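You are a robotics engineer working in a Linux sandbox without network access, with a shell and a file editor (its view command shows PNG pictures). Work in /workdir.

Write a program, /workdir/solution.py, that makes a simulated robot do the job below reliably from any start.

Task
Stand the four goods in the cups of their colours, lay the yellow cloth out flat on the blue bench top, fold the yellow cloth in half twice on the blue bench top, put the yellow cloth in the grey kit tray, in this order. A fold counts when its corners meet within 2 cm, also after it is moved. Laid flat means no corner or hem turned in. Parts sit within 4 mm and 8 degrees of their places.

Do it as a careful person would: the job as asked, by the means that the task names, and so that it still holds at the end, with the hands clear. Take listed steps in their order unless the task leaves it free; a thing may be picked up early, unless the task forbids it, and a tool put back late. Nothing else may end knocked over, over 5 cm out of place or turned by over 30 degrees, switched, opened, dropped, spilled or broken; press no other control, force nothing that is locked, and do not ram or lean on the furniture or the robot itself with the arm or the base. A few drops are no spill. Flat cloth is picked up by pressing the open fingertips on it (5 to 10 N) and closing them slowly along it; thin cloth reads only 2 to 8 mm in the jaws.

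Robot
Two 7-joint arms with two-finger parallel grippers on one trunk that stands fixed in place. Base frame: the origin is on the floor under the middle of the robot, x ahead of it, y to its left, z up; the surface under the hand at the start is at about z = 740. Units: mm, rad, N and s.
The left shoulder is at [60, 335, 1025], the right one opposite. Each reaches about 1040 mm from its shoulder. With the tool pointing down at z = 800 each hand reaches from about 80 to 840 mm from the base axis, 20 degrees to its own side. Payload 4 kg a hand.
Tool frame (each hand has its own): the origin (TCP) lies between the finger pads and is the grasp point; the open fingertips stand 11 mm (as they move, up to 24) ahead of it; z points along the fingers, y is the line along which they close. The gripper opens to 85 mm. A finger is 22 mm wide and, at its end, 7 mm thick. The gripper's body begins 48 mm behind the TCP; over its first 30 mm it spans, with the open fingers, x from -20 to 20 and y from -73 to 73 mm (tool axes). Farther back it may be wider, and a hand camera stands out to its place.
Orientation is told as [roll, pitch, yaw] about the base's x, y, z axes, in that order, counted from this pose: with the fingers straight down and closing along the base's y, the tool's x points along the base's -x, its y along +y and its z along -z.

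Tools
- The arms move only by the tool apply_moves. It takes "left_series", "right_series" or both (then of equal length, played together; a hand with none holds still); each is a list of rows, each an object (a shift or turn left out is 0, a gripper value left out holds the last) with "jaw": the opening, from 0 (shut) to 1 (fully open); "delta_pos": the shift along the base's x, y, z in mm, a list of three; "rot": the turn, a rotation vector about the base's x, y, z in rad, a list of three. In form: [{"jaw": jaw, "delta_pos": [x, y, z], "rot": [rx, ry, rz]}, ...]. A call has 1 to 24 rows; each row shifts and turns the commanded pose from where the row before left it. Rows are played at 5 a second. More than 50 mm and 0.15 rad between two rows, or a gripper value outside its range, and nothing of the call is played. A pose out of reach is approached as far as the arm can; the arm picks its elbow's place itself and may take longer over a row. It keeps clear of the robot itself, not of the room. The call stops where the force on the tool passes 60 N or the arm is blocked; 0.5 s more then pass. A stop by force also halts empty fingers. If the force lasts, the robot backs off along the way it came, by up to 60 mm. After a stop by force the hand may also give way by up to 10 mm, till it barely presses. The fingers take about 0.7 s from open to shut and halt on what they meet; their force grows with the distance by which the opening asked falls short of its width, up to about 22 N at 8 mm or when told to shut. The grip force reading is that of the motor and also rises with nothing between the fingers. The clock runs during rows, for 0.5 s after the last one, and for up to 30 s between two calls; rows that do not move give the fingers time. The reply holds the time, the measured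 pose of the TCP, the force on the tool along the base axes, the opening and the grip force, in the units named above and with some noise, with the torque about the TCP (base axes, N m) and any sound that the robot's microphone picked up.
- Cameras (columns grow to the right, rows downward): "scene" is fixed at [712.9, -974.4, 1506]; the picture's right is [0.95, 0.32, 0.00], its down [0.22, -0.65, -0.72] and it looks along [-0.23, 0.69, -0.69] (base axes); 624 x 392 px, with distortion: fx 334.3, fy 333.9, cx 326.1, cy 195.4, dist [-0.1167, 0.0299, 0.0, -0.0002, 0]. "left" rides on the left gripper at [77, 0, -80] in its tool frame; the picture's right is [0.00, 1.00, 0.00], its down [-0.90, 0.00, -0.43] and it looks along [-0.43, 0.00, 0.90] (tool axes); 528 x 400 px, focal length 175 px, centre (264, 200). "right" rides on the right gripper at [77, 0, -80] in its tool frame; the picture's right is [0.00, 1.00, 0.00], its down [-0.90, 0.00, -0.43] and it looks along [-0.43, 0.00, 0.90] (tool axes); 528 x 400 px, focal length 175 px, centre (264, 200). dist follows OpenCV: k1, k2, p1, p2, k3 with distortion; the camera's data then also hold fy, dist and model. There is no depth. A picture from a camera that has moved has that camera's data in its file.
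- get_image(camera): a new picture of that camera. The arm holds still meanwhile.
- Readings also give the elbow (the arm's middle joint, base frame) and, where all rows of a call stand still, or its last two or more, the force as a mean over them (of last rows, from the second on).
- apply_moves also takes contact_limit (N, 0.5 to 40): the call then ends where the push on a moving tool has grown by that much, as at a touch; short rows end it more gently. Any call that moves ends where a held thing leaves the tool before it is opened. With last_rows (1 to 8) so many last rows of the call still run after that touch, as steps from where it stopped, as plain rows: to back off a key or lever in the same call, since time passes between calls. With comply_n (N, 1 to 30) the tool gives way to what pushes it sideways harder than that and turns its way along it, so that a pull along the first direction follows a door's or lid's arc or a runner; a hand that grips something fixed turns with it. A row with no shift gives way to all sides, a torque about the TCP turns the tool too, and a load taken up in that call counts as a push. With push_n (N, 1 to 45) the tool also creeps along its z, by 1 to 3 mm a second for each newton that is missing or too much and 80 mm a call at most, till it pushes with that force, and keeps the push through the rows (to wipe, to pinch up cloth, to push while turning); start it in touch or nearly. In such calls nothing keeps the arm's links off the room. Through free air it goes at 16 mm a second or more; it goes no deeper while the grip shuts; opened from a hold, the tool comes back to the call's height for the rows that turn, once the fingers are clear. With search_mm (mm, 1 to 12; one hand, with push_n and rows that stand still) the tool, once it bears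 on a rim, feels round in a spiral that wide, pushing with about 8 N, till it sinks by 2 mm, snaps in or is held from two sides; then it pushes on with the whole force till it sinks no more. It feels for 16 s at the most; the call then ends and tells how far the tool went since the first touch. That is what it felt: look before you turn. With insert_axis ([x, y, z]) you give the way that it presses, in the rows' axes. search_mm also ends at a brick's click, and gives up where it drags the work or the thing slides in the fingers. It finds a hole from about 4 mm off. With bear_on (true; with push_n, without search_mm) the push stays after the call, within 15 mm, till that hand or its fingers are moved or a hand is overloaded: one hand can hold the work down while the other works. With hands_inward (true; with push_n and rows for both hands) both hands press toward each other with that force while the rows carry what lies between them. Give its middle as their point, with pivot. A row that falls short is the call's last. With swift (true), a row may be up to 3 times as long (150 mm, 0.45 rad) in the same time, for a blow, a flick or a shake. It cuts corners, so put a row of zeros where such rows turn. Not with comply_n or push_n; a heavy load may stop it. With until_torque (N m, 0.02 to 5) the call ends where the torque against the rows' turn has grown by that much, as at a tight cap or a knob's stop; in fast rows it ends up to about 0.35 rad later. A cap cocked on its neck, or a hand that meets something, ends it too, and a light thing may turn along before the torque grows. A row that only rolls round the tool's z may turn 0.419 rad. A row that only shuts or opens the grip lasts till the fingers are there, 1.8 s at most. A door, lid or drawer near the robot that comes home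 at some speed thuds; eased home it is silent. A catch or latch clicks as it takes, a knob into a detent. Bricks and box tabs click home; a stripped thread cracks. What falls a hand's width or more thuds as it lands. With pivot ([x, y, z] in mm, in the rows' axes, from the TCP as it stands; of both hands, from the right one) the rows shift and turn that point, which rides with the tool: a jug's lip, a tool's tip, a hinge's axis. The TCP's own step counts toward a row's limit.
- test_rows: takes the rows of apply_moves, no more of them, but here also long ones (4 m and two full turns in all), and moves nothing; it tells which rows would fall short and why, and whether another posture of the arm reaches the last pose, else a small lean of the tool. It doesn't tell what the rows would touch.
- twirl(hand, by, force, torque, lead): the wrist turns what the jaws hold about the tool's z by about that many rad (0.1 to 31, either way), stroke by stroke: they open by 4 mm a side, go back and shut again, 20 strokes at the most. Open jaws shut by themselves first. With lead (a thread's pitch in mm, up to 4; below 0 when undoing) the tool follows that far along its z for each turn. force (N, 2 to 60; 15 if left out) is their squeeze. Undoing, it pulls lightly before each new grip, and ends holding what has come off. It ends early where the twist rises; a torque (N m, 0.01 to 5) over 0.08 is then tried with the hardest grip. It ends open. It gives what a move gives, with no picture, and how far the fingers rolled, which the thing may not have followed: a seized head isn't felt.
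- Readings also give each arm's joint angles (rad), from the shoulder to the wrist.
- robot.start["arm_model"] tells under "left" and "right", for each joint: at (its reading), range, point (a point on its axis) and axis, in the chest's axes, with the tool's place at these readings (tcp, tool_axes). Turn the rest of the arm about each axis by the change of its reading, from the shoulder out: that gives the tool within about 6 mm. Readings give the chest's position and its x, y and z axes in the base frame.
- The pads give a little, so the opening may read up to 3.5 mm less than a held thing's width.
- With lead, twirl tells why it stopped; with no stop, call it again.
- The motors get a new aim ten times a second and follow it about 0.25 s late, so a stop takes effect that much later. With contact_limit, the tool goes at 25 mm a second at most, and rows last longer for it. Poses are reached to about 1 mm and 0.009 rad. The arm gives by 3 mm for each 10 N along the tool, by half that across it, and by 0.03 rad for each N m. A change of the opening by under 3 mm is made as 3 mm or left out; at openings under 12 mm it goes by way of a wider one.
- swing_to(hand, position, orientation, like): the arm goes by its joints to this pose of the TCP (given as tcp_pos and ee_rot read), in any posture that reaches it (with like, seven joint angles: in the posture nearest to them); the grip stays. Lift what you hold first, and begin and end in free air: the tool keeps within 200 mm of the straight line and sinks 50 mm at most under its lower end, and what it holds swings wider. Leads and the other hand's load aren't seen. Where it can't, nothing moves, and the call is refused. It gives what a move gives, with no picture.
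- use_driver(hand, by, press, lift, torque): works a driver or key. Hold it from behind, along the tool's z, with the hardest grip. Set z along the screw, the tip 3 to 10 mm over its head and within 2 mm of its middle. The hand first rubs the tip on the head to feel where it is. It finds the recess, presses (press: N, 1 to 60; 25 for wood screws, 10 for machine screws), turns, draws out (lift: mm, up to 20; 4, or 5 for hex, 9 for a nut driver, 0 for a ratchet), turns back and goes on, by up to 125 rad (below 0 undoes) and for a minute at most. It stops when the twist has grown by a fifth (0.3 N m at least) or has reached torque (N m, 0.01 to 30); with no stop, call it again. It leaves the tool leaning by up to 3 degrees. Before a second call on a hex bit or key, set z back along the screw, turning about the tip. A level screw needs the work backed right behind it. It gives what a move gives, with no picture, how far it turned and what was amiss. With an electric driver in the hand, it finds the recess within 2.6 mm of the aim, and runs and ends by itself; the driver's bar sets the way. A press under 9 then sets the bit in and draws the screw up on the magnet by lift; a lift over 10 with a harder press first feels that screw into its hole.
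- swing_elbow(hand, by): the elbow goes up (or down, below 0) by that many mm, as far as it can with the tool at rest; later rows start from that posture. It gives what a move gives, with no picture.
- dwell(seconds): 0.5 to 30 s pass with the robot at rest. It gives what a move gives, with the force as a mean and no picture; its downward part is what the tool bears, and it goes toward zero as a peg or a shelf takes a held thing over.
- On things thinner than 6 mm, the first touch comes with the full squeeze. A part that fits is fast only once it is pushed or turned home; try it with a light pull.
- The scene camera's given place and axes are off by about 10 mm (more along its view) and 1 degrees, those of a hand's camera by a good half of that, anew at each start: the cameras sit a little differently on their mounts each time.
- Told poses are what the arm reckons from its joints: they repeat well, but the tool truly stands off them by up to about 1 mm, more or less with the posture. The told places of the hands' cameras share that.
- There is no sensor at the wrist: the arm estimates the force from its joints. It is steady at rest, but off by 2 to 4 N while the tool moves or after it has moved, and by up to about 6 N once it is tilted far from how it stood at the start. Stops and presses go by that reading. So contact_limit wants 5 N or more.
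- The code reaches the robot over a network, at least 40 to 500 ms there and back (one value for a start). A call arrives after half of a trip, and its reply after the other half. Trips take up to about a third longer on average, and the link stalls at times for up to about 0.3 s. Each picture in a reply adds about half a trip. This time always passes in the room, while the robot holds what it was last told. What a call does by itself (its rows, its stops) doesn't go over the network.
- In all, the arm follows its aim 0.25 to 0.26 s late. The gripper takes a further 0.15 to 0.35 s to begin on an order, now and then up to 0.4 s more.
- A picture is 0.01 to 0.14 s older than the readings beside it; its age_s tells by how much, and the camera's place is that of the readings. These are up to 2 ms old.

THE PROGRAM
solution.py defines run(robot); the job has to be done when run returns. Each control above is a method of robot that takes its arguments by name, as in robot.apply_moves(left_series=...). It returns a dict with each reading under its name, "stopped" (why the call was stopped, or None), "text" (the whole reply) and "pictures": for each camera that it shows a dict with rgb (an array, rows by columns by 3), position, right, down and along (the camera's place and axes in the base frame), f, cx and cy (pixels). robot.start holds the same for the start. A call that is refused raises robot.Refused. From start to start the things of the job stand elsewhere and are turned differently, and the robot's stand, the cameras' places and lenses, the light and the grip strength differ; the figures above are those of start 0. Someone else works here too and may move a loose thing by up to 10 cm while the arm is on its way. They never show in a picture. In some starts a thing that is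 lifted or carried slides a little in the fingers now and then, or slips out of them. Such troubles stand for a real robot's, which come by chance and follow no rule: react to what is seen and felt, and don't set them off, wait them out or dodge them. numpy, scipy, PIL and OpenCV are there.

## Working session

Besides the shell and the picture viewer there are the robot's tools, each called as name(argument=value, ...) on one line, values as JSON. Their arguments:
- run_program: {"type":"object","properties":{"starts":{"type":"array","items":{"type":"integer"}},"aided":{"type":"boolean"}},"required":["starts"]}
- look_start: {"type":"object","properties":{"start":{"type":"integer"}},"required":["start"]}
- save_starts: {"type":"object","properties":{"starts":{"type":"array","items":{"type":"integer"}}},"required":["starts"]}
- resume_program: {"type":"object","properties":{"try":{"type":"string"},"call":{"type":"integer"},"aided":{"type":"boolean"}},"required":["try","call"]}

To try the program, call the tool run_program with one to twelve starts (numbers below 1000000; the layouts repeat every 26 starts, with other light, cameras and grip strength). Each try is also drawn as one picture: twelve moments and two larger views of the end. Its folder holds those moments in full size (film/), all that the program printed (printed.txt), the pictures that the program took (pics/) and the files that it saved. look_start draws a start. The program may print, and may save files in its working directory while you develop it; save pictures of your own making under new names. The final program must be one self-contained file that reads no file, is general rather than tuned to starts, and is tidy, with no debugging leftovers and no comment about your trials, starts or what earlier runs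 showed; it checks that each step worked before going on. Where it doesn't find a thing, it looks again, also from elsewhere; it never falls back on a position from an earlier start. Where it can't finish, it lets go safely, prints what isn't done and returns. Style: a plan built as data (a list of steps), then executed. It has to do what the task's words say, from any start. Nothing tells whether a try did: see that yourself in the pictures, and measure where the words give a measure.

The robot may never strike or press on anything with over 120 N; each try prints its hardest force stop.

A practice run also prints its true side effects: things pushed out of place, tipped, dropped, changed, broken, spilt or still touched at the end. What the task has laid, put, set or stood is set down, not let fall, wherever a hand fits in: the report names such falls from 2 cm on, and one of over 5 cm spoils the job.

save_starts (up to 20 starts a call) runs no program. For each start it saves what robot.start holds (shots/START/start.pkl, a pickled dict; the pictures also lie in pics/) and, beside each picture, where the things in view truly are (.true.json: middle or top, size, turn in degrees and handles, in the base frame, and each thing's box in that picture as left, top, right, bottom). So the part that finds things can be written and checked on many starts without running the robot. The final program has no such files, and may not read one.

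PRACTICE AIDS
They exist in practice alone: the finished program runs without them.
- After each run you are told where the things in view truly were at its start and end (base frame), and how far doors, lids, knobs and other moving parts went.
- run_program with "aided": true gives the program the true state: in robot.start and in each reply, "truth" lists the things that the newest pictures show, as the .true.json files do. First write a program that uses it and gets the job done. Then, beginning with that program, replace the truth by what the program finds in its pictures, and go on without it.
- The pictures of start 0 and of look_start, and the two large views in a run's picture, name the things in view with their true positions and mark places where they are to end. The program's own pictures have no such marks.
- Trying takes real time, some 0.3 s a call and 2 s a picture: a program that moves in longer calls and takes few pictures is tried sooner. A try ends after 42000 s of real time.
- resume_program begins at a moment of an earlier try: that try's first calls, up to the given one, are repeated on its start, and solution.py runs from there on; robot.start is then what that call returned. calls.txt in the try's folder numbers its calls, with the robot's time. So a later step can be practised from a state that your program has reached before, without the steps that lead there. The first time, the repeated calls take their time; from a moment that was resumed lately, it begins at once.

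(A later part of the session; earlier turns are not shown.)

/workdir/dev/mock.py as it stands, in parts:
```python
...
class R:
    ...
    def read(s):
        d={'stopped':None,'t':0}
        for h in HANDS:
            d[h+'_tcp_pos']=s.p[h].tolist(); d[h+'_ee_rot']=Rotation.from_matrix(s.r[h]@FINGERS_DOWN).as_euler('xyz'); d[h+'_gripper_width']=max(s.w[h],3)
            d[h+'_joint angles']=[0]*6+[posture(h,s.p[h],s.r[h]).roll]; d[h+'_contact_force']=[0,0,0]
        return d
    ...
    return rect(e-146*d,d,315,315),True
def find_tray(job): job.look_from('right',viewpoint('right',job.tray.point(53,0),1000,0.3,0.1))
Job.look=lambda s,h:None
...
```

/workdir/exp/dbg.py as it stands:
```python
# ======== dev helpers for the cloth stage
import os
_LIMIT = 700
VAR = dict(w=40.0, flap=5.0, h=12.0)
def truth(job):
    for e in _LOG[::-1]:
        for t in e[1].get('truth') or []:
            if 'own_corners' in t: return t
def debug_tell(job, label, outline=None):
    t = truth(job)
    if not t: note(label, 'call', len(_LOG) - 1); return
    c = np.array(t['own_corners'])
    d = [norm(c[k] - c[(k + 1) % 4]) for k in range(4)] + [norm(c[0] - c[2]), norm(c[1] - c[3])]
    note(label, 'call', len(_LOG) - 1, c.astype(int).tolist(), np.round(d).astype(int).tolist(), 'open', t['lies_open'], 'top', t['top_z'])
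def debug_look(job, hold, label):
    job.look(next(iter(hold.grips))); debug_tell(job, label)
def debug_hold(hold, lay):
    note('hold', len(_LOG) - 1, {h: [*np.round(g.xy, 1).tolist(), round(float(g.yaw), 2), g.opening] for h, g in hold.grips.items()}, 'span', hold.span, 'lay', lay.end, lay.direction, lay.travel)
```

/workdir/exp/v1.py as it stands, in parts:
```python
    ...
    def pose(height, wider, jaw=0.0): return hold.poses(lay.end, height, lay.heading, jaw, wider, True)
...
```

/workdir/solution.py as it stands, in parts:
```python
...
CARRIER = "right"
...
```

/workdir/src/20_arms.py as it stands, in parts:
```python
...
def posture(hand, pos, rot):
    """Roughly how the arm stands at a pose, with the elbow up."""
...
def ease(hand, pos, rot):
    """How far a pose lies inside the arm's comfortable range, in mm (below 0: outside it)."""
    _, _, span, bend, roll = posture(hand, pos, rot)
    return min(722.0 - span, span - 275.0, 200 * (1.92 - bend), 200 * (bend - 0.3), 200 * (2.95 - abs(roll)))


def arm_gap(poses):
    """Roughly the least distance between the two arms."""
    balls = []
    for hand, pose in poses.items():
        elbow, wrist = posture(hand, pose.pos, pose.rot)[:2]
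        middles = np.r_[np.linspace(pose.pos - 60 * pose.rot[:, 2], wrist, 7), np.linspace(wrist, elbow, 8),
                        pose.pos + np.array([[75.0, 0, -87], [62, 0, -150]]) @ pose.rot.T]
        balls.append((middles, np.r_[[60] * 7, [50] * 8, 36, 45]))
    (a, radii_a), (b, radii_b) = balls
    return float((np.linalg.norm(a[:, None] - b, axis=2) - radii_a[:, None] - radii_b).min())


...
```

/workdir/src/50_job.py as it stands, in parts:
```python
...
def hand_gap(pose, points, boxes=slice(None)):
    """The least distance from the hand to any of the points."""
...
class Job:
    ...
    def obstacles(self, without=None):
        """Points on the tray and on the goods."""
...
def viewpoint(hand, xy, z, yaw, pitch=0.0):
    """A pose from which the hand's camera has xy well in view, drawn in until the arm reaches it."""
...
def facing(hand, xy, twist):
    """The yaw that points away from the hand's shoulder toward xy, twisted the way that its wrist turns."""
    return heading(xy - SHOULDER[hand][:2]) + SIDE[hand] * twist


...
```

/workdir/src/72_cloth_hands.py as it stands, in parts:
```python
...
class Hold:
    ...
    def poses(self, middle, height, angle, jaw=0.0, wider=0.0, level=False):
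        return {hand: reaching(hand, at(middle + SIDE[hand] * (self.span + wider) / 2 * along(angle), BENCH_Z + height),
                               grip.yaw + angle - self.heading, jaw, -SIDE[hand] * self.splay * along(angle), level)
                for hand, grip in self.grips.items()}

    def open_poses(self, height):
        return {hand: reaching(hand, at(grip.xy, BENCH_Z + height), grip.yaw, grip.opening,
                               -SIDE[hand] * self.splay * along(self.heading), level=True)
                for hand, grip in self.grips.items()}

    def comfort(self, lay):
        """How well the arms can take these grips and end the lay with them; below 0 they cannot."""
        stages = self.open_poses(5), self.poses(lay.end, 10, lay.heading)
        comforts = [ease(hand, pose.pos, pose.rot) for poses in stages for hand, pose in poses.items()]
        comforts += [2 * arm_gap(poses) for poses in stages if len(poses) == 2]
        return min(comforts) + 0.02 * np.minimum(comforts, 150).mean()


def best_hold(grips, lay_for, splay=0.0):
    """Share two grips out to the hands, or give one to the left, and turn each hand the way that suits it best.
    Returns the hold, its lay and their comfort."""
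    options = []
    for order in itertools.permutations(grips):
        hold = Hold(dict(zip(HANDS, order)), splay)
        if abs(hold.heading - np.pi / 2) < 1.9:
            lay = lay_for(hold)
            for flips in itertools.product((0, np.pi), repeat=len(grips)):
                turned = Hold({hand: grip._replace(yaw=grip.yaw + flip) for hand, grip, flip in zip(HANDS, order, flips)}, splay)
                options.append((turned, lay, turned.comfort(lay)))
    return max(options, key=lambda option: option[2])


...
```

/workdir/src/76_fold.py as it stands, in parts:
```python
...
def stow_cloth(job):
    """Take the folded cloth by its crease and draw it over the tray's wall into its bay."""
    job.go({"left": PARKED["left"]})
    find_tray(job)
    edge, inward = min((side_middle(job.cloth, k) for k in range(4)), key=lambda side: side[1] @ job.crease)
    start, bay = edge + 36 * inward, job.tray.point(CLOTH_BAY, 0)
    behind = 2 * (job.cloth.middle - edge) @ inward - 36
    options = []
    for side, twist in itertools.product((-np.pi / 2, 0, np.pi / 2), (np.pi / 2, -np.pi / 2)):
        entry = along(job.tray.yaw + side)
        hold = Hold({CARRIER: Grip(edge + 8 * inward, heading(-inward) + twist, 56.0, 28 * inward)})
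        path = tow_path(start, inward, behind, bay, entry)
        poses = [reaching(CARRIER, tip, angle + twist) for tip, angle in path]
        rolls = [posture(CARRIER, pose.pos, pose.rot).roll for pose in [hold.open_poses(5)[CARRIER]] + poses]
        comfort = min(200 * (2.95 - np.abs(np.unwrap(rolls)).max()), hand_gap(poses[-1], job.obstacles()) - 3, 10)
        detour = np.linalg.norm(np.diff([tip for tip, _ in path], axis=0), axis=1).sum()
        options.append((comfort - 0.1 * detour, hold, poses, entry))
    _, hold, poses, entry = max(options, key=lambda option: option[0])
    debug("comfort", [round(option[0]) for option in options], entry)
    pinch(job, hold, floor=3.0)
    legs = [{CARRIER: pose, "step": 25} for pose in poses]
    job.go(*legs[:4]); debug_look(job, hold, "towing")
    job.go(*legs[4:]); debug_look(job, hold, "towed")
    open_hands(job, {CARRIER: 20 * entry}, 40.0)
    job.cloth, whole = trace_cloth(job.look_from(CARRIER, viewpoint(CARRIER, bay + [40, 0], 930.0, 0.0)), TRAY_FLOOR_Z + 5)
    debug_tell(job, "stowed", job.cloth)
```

```bash
cd /workdir && python3 - <<'E'
import re
p='src/72_cloth_hands.py'; s=open(p).read()
old=s[s.index("    def comfort(self, lay):"):s.index("def best_hold")]
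new='''    def comfort(self, lay):
        """How well the arms can take these grips and make the lay with them; below 0 they cannot."""
        start = lay.end - lay.travel * lay.direction
        stages = [self.open_poses(5), self.poses((self.middle + start) / 2, 150, (self.heading + lay.heading) / 2),
                  self.poses(start, 200, lay.heading), self.poses(lay.end, 10, lay.heading)]
        comforts = [ease(hand, pose.pos, pose.rot) for poses in (stages[0], stages[-1]) for hand, pose in poses.items()]
        comforts += [2 * arm_gap(poses) for poses in stages if len(poses) == 2]
        comforts += [roll_room(hand, [poses[hand] for poses in stages]) for hand in self.grips]
        return min(comforts) + 0.02 * np.minimum(comforts, 150).mean()


'''
s=s.replace(old,new); open(p,'w').write(s)
p='src/20_arms.py'; s=open(p).read()
s=s.replace('''def arm_gap(poses):''','''def roll_room(hand, poses):
    """Like ease, for the wrist's roll on the way through several poses."""
    return 200 * (2.95 - np.abs(np.unwrap([posture(hand, pose.pos, pose.rot).roll for pose in poses])).max())


def arm_gap(poses):''')
open(p,'w').write(s)
p='src/76_fold.py'; s=open(p).read()
s=s.replace('''        rolls = [posture(CARRIER, pose.pos, pose.rot).roll for pose in [hold.open_poses(5)[CARRIER]] + poses]
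        comfort = min(200 * (2.95 - np.abs(np.unwrap(rolls)).max()), hand_gap(poses[-1], job.obstacles()) - 3, 10)
''','''        comfort = min(roll_room(CARRIER, [hold.open_poses(5)[CARRIER]] + poses), hand_gap(poses[-1], job.obstacles()) - 3, 10)
''').replace("viewpoint(CARRIER, bay + [40, 0], 930.0, 0.0)","viewpoint(CARRIER, bay, 930.0, facing(CARRIER, bay, 0.5))")
open(p,'w').write(s)
E
sed -i "s/viewpoint('right',job.tray.point(53,0),1000,0.3,0.1)/viewpoint('right',job.tray.point(53,0),1000,facing('right',job.tray.point(53,0),0.3),0.1)/" dev/mock.py
dev/build.sh exp/dbg.py exp/v1.py;  V=1 timeout 300 python3 dev/mock.py 2>&1 | head -64
```

```text
Bench(near=216, far=794, right=-604, left=494)
     {} 7
  hold 0.0 0 lay [465. 290.] [-0.  1.] 490
       comfort 38.780587998112466
     {} 103
  hold 1.57 364 lay [715.  20.] [ 1. -0.] 370
       comfort 40.368940819376476
     {} 192
  hold 0.74 225 lay [395.   0.] [-1.  0.] 340
       comfort 41.995772645818796
     {} 273
  hold 1.57 291 lay [475.  10.] [ 0.34 -0.94] 270
       comfort 14.878660769789187
     {} 349
  hold 1.92 123 lay [425. -20.] [-1.  0.] 250
       comfort [-115, -34, -422, -54, -736, -108] [ 0. -1.]
     {'llow': -7.19, 'rlow': -7.13} 565
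  hold 1.92 123 lay [425. -20.] [-1.  0.] 250
Bench(near=420, far=998, right=-454, left=644)
     {} 9
  hold 0.0 0 lay [550. 400.] [-0.  1.] 450
       comfort 10.971244492435298
     {} 99
  hold 1.57 364 lay [770. 130.] [ 1. -0.] 340
       comfort 21.361089928555366
     {'lspan': 7.0, 'rspan': 7.0} 176
  hold 0.74 225 lay [450. 110.] [-1.  0.] 400
       comfort 52.8118561602806
     {'lspan': 7.0, 'rspan': 7.47} 270
  hold 1.57 291 lay [590. 230.] [-0.34  0.94] 240
       comfort 11.296089642926372
     {'lspan': 10.94} 348
  hold 1.92 123 lay [530.  90.] [-1.  0.] 250
       comfort [-44, -32, -361, -47, -678, -58] [ 0. -1.]
     {'llow': -7.13, 'rlow': -7.05} 567
  hold 1.92 123 lay [530.  90.] [-1.  0.] 250
Bench(near=420, far=998, right=-604, left=494)
     {} 10
  hold 0.0 0 lay [550. 290.] [-0.  1.] 490
       comfort 22.23131747832071
     {} 106
  hold 1.57 364 lay [770.   0.] [ 1. -0.] 340
       comfort 10.873901631954562
     {'lspan': 7.0, 'rspan': 7.0} 196
  hold 0.74 220 lay [450.   0.] [-1.  0.] 400
       comfort 37.49904523190894
     {'lspan': 7.0} 289
  hold 1.57 291 lay [590. 130.] [-0.34  0.94] 270
       comfort 50.92503390037688
     {'lspan': 7.0} 366
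  hold 1.92 123 lay [560. -20.] [-1.  0.] 250
       comfort [-102, -34, -418, -51, -737, -109] [ 0. -1.]
     {'llow': -7.13, 'rlow': -7.13} 584
  hold 1.92 123 lay [560. -20.] [-1.  0.] 250
Bench(near=216, far=794, right=-454, left=644)
     {} 5
  hold 0.0 0 lay [455. 400.] [-0.  1.] 450
       comfort 21.6089305751924
     {} 95
  hold 1.57 364 lay [715. 130.] [ 1. -0.] 400
       comfort 9.112702427810914
     {'rspan': 7.0} 171
  hold 0.74 220 lay [335. 110.] [-1.  0.] 400
       comfort 45.026292622765084
```

run_program(starts=[27,28,31,32,33,35,37,39], aided=true)

```text
start 27: the program ran to its end; ended at 531 s after 215 calls; force stops 0; side effects: none; picture: runs/019_start27/film.png
truly, at the start (base frame, mm): teal spray bottle middle [861.0, -117.0, 794.0], turned 150.0 degrees; orange keyboard brush middle [639.0, -76.0, 779.0], turned 112.0 degrees; red air blower middle [539.0, -30.0, 796.0], turned -55.0 degrees; purple swab tube middle [643.0, -129.0, 786.0], turned 140.0 degrees; yellow cloth middle [659.0, 122.0, 765.0], its own corners [[613.0, 96.0, 741.0], [697.0, 53.0, 741.0], [611.0, 76.0, 775.0], [702.0, 255.0, 743.0]], 23% lying open; blue bench top top [705.0, -5.0, 740.0], turned -90.0 degrees; grey kit tray top [579.0, -295.0, 744.0], turned -90.0 degrees; grey kit tray middle [615.0, -295.0, 755.0], turned -90.0 degrees
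truly, at the end (base frame, mm): teal spray bottle middle [721.0, -216.0, 798.0], turned 20.0 degrees; orange keyboard brush middle [720.0, -266.0, 783.0], turned 106.0 degrees; red air blower middle [719.0, -318.0, 800.0], turned -78.0 degrees; purple swab tube middle [720.0, -375.0, 790.0], turned 113.0 degrees; yellow cloth middle [577.0, -288.0, 749.0], its own corners [[646.0, -217.0, 745.0], [644.0, -221.0, 746.0], [646.0, -197.0, 747.0], [636.0, -222.0, 761.0]], 26% lying open; blue bench top top [705.0, -5.0, 740.0], turned -90.0 degrees; grey kit tray top [578.0, -294.0, 744.0], turned -90.0 degrees; grey kit tray middle [614.0, -295.0, 755.0], turned -90.0 degrees

start 28: the program ran to its end; ended at 701 s after 264 calls; force stops 0; side effects: none; picture: runs/019_start28/film.png
truly, at the start (base frame, mm): teal spray bottle middle [706.0, -3.0, 794.0], turned -160.0 degrees; orange keyboard brush middle [465.0, -101.0, 779.0], turned 68.0 degrees; red air blower middle [715.0, -242.0, 796.0], turned 25.0 degrees; purple swab tube middle [556.0, -35.0, 786.0], turned 19.0 degrees; yellow cloth middle [611.0, 158.0, 766.0], its own corners [[584.0, 125.0, 741.0], [682.0, 102.0, 741.0], [579.0, 91.0, 774.0], [604.0, 272.0, 742.0]], 19% lying open; blue bench top top [605.0, -5.0, 740.0], turned -90.0 degrees; grey kit tray top [479.0, -295.0, 744.0], turned -90.0 degrees; grey kit tray middle [515.0, -295.0, 755.0], turned -90.0 degrees
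truly, at the end (base frame, mm): teal spray bottle middle [615.0, -188.0, 798.0], turned 26.0 degrees; orange keyboard brush middle [617.0, -239.0, 783.0], turned 49.0 degrees; red air blower middle [779.0, -117.0, 759.0], turned -166.0 degrees; purple swab tube middle [616.0, -348.0, 790.0], turned -15.0 degrees; yellow cloth middle [520.0, 13.0, 747.0], its own corners [[386.0, -104.0, 741.0], [387.0, 98.0, 751.0], [643.0, 46.0, 745.0], [677.0, -77.0, 741.0]], 68% lying open; blue bench top top [605.0, -5.0, 740.0], turned -90.0 degrees; grey kit tray top [474.0, -268.0, 744.0], turned -89.0 degrees; grey kit tray middle [510.0, -268.0, 755.0], turned -89.0 degrees
CRASH

start 31: the program ran to its end; ended at 632 s after 234 calls; force stops 0; side effects: none; picture: runs/019_start31/film.png
truly, at the start (base frame, mm): teal spray bottle middle [696.0, -45.0, 794.0], turned -1.0 degrees; orange keyboard brush middle [619.0, -188.0, 779.0], turned 175.0 degrees; red air blower middle [736.0, -174.0, 796.0], turned -34.0 degrees; purple swab tube middle [586.0, -87.0, 786.0], turned 108.0 degrees; yellow cloth middle [653.0, 75.0, 765.0], its own corners [[601.0, 59.0, 741.0], [674.0, 0.0, 741.0], [605.0, -6.0, 758.0], [733.0, 206.0, 743.0]], 20% lying open; blue bench top top [705.0, -55.0, 740.0], turned -90.0 degrees; grey kit tray top [579.0, -345.0, 744.0], turned -90.0 degrees; grey kit tray middle [615.0, -345.0, 755.0], turned -90.0 degrees
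truly, at the end (base frame, mm): teal spray bottle middle [722.0, -266.0, 798.0], turned 14.0 degrees; orange keyboard brush middle [720.0, -316.0, 783.0], turned 161.0 degrees; red air blower middle [722.0, -368.0, 800.0], turned -27.0 degrees; purple swab tube middle [721.0, -426.0, 790.0], turned 74.0 degrees; yellow cloth middle [635.0, -11.0, 746.0], its own corners [[784.0, -162.0, 746.0], [769.0, 109.0, 741.0], [497.0, 112.0, 749.0], [512.0, -163.0, 743.0]], 79% lying open; blue bench top top [705.0, -55.0, 740.0], turned -90.0 degrees; grey kit tray top [579.0, -345.0, 744.0], turned -90.0 degrees; grey kit tray middle [615.0, -345.0, 755.0], turned -90.0 degrees

start 32: the program ran to its end; ended at 446 s after 216 calls; force stops 0; side effects: none; picture: runs/019_start32/film.png
truly, at the start (base frame, mm): teal spray bottle middle [492.0, -139.0, 794.0], turned -84.0 degrees; orange keyboard brush middle [713.0, -96.0, 779.0], turned 71.0 degrees; red air blower middle [514.0, -10.0, 796.0], turned 30.0 degrees; purple swab tube middle [562.0, -79.0, 786.0], turned -69.0 degrees; yellow cloth middle [478.0, 134.0, 766.0], its own corners [[439.0, 101.0, 741.0], [524.0, 48.0, 743.0], [441.0, 47.0, 766.0], [475.0, 258.0, 741.0]], 19% lying open; blue bench top top [555.0, -5.0, 740.0], turned -90.0 degrees; grey kit tray top [429.0, -295.0, 744.0], turned -90.0 degrees; grey kit tray middle [465.0, -295.0, 755.0], turned -90.0 degrees
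truly, at the end (base frame, mm): teal spray bottle middle [570.0, -216.0, 798.0], turned -93.0 degrees; orange keyboard brush middle [572.0, -267.0, 783.0], turned 60.0 degrees; red air blower middle [572.0, -318.0, 800.0], turned 27.0 degrees; purple swab tube middle [571.0, -376.0, 790.0], turned -135.0 degrees; yellow cloth middle [433.0, -281.0, 749.0], its own corners [[504.0, -201.0, 758.0], [509.0, -209.0, 756.0], [513.0, -206.0, 745.0], [489.0, -247.0, 763.0]], 25% lying open; blue bench top top [555.0, -5.0, 740.0], turned -90.0 degrees; grey kit tray top [429.0, -295.0, 744.0], turned -90.0 degrees; grey kit tray middle [465.0, -295.0, 755.0], turned -90.0 degrees

start 33: the program ran to its end; ended at 656 s after 235 calls; force stops 0; side effects: none; picture: runs/019_start33/film.png
truly, at the start (base frame, mm): teal spray bottle middle [861.0, -47.0, 794.0], turned 50.0 degrees; orange keyboard brush middle [562.0, 117.0, 779.0], turned 131.0 degrees; red air blower middle [713.0, 16.0, 796.0], turned 170.0 degrees; purple swab tube middle [619.0, 79.0, 786.0], turned -39.0 degrees; yellow cloth middle [659.0, 336.0, 764.0], its own corners [[606.0, 317.0, 741.0], [676.0, 259.0, 741.0], [599.0, 291.0, 755.0], [711.0, 452.0, 741.0]], 19% lying open; blue bench top top [705.0, 95.0, 740.0], turned -90.0 degrees; grey kit tray top [579.0, -195.0, 744.0], turned -90.0 degrees; grey kit tray middle [615.0, -195.0, 755.0], turned -90.0 degrees
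truly, at the end (base frame, mm): teal spray bottle middle [721.0, -116.0, 798.0], turned 91.0 degrees; orange keyboard brush middle [722.0, -167.0, 783.0], turned 103.0 degrees; red air blower middle [722.0, -219.0, 800.0], turned -174.0 degrees; purple swab tube middle [722.0, -277.0, 790.0], turned -82.0 degrees; yellow cloth middle [563.0, 128.0, 751.0], its own corners [[626.0, 221.0, 746.0], [700.0, 112.0, 743.0], [509.0, 163.0, 741.0], [477.0, 125.0, 751.0]], 38% lying open; blue bench top top [705.0, 95.0, 740.0], turned -90.0 degrees; grey kit tray top [579.0, -195.0, 744.0], turned -90.0 degrees; grey kit tray middle [615.0, -195.0, 755.0], turned -90.0 degrees

start 35: the program ran to its end; ended at 527 s after 245 calls; force stops 0; side effects: none; picture: runs/019_start35/film.png
truly, at the start (base frame, mm): teal spray bottle middle [551.0, -169.0, 794.0], turned -104.0 degrees; orange keyboard brush middle [537.0, -71.0, 779.0], turned 157.0 degrees; red air blower middle [753.0, -196.0, 796.0], turned 167.0 degrees; purple swab tube middle [441.0, -121.0, 786.0], turned 91.0 degrees; yellow cloth middle [497.0, 89.0, 765.0], its own corners [[461.0, 82.0, 741.0], [534.0, 7.0, 741.0], [455.0, 29.0, 787.0], [540.0, 208.0, 750.0]], 19% lying open; blue bench top top [555.0, -55.0, 740.0], turned -90.0 degrees; grey kit tray top [429.0, -345.0, 744.0], turned -90.0 degrees; grey kit tray middle [465.0, -345.0, 755.0], turned -90.0 degrees
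truly, at the end (base frame, mm): teal spray bottle middle [571.0, -266.0, 798.0], turned -116.0 degrees; orange keyboard brush middle [571.0, -316.0, 783.0], turned 130.0 degrees; red air blower middle [571.0, -370.0, 800.0], turned 26.0 degrees; purple swab tube middle [572.0, -425.0, 790.0], turned 51.0 degrees; yellow cloth middle [433.0, -339.0, 750.0], its own corners [[520.0, -277.0, 760.0], [484.0, -280.0, 747.0], [514.0, -280.0, 750.0], [492.0, -287.0, 759.0]], 26% lying open; blue bench top top [555.0, -55.0, 740.0], turned -90.0 degrees; grey kit tray top [429.0, -345.0, 744.0], turned -90.0 degrees; grey kit tray middle [465.0, -345.0, 755.0], turned -90.0 degrees

start 37: the program ran to its end; ended at 677 s after 325 calls; force stops 0; side effects: none; picture: runs/019_start37/film.png
truly, at the start (base frame, mm): teal spray bottle middle [747.0, -89.0, 794.0], turned -22.0 degrees; orange keyboard brush middle [711.0, 30.0, 779.0], turned -175.0 degrees; red air blower middle [868.0, -184.0, 796.0], turned -43.0 degrees; purple swab tube middle [563.0, 39.0, 786.0], turned -96.0 degrees; yellow cloth middle [687.0, 147.0, 763.0], its own corners [[636.0, 131.0, 741.0], [686.0, 51.0, 741.0], [615.0, 101.0, 763.0], [767.0, 224.0, 741.0]], 18% lying open; blue bench top top [705.0, -5.0, 740.0], turned -90.0 degrees; grey kit tray top [579.0, -295.0, 744.0], turned -90.0 degrees; grey kit tray middle [615.0, -295.0, 755.0], turned -90.0 degrees
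truly, at the end (base frame, mm): teal spray bottle middle [723.0, -216.0, 798.0], turned 151.0 degrees; orange keyboard brush middle [721.0, -266.0, 783.0], turned -153.0 degrees; red air blower middle [890.0, -269.0, 759.0], turned -167.0 degrees; purple swab tube middle [722.0, -377.0, 790.0], turned -136.0 degrees; yellow cloth middle [556.0, 13.0, 750.0], its own corners [[657.0, 137.0, 758.0], [671.0, -56.0, 741.0], [430.0, -61.0, 741.0], [413.0, 95.0, 741.0]], 60% lying open; blue bench top top [705.0, -5.0, 740.0], turned -90.0 degrees; grey kit tray top [579.0, -295.0, 744.0], turned -90.0 degrees; grey kit tray middle [615.0, -295.0, 755.0], turned -90.0 degrees

start 39: the program ran to its end; ended at 537 s after 230 calls; force stops 0; side effects: none; picture: runs/019_start39/film.png
truly, at the start (base frame, mm): teal spray bottle middle [686.0, -132.0, 794.0], turned 143.0 degrees; orange keyboard brush middle [529.0, -163.0, 779.0], turned -151.0 degrees; red air blower middle [427.0, -151.0, 796.0], turned 132.0 degrees; purple swab tube middle [617.0, -141.0, 786.0], turned 125.0 degrees; yellow cloth middle [583.0, 131.0, 760.0], its own corners [[540.0, 103.0, 741.0], [613.0, 41.0, 741.0], [538.0, 77.0, 781.0], [644.0, 225.0, 744.0]], 21% lying open; blue bench top top [655.0, -55.0, 740.0], turned -90.0 degrees; grey kit tray top [529.0, -345.0, 744.0], turned -90.0 degrees; grey kit tray middle [565.0, -345.0, 755.0], turned -90.0 degrees
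truly, at the end (base frame, mm): teal spray bottle middle [671.0, -266.0, 798.0], turned 131.0 degrees; orange keyboard brush middle [671.0, -316.0, 783.0], turned -169.0 degrees; red air blower middle [669.0, -369.0, 800.0], turned -103.0 degrees; purple swab tube middle [671.0, -427.0, 790.0], turned 63.0 degrees; yellow cloth middle [594.0, 8.0, 748.0], its own corners [[451.0, 154.0, 752.0], [731.0, 123.0, 755.0], [740.0, -129.0, 741.0], [472.0, -121.0, 741.0]], 79% lying open; blue bench top top [655.0, -55.0, 740.0], turned -90.0 degrees; grey kit tray top [528.0, -345.0, 744.0], turned -90.0 degrees; grey kit tray middle [564.0, -345.0, 755.0], turned -90.0 degrees
```

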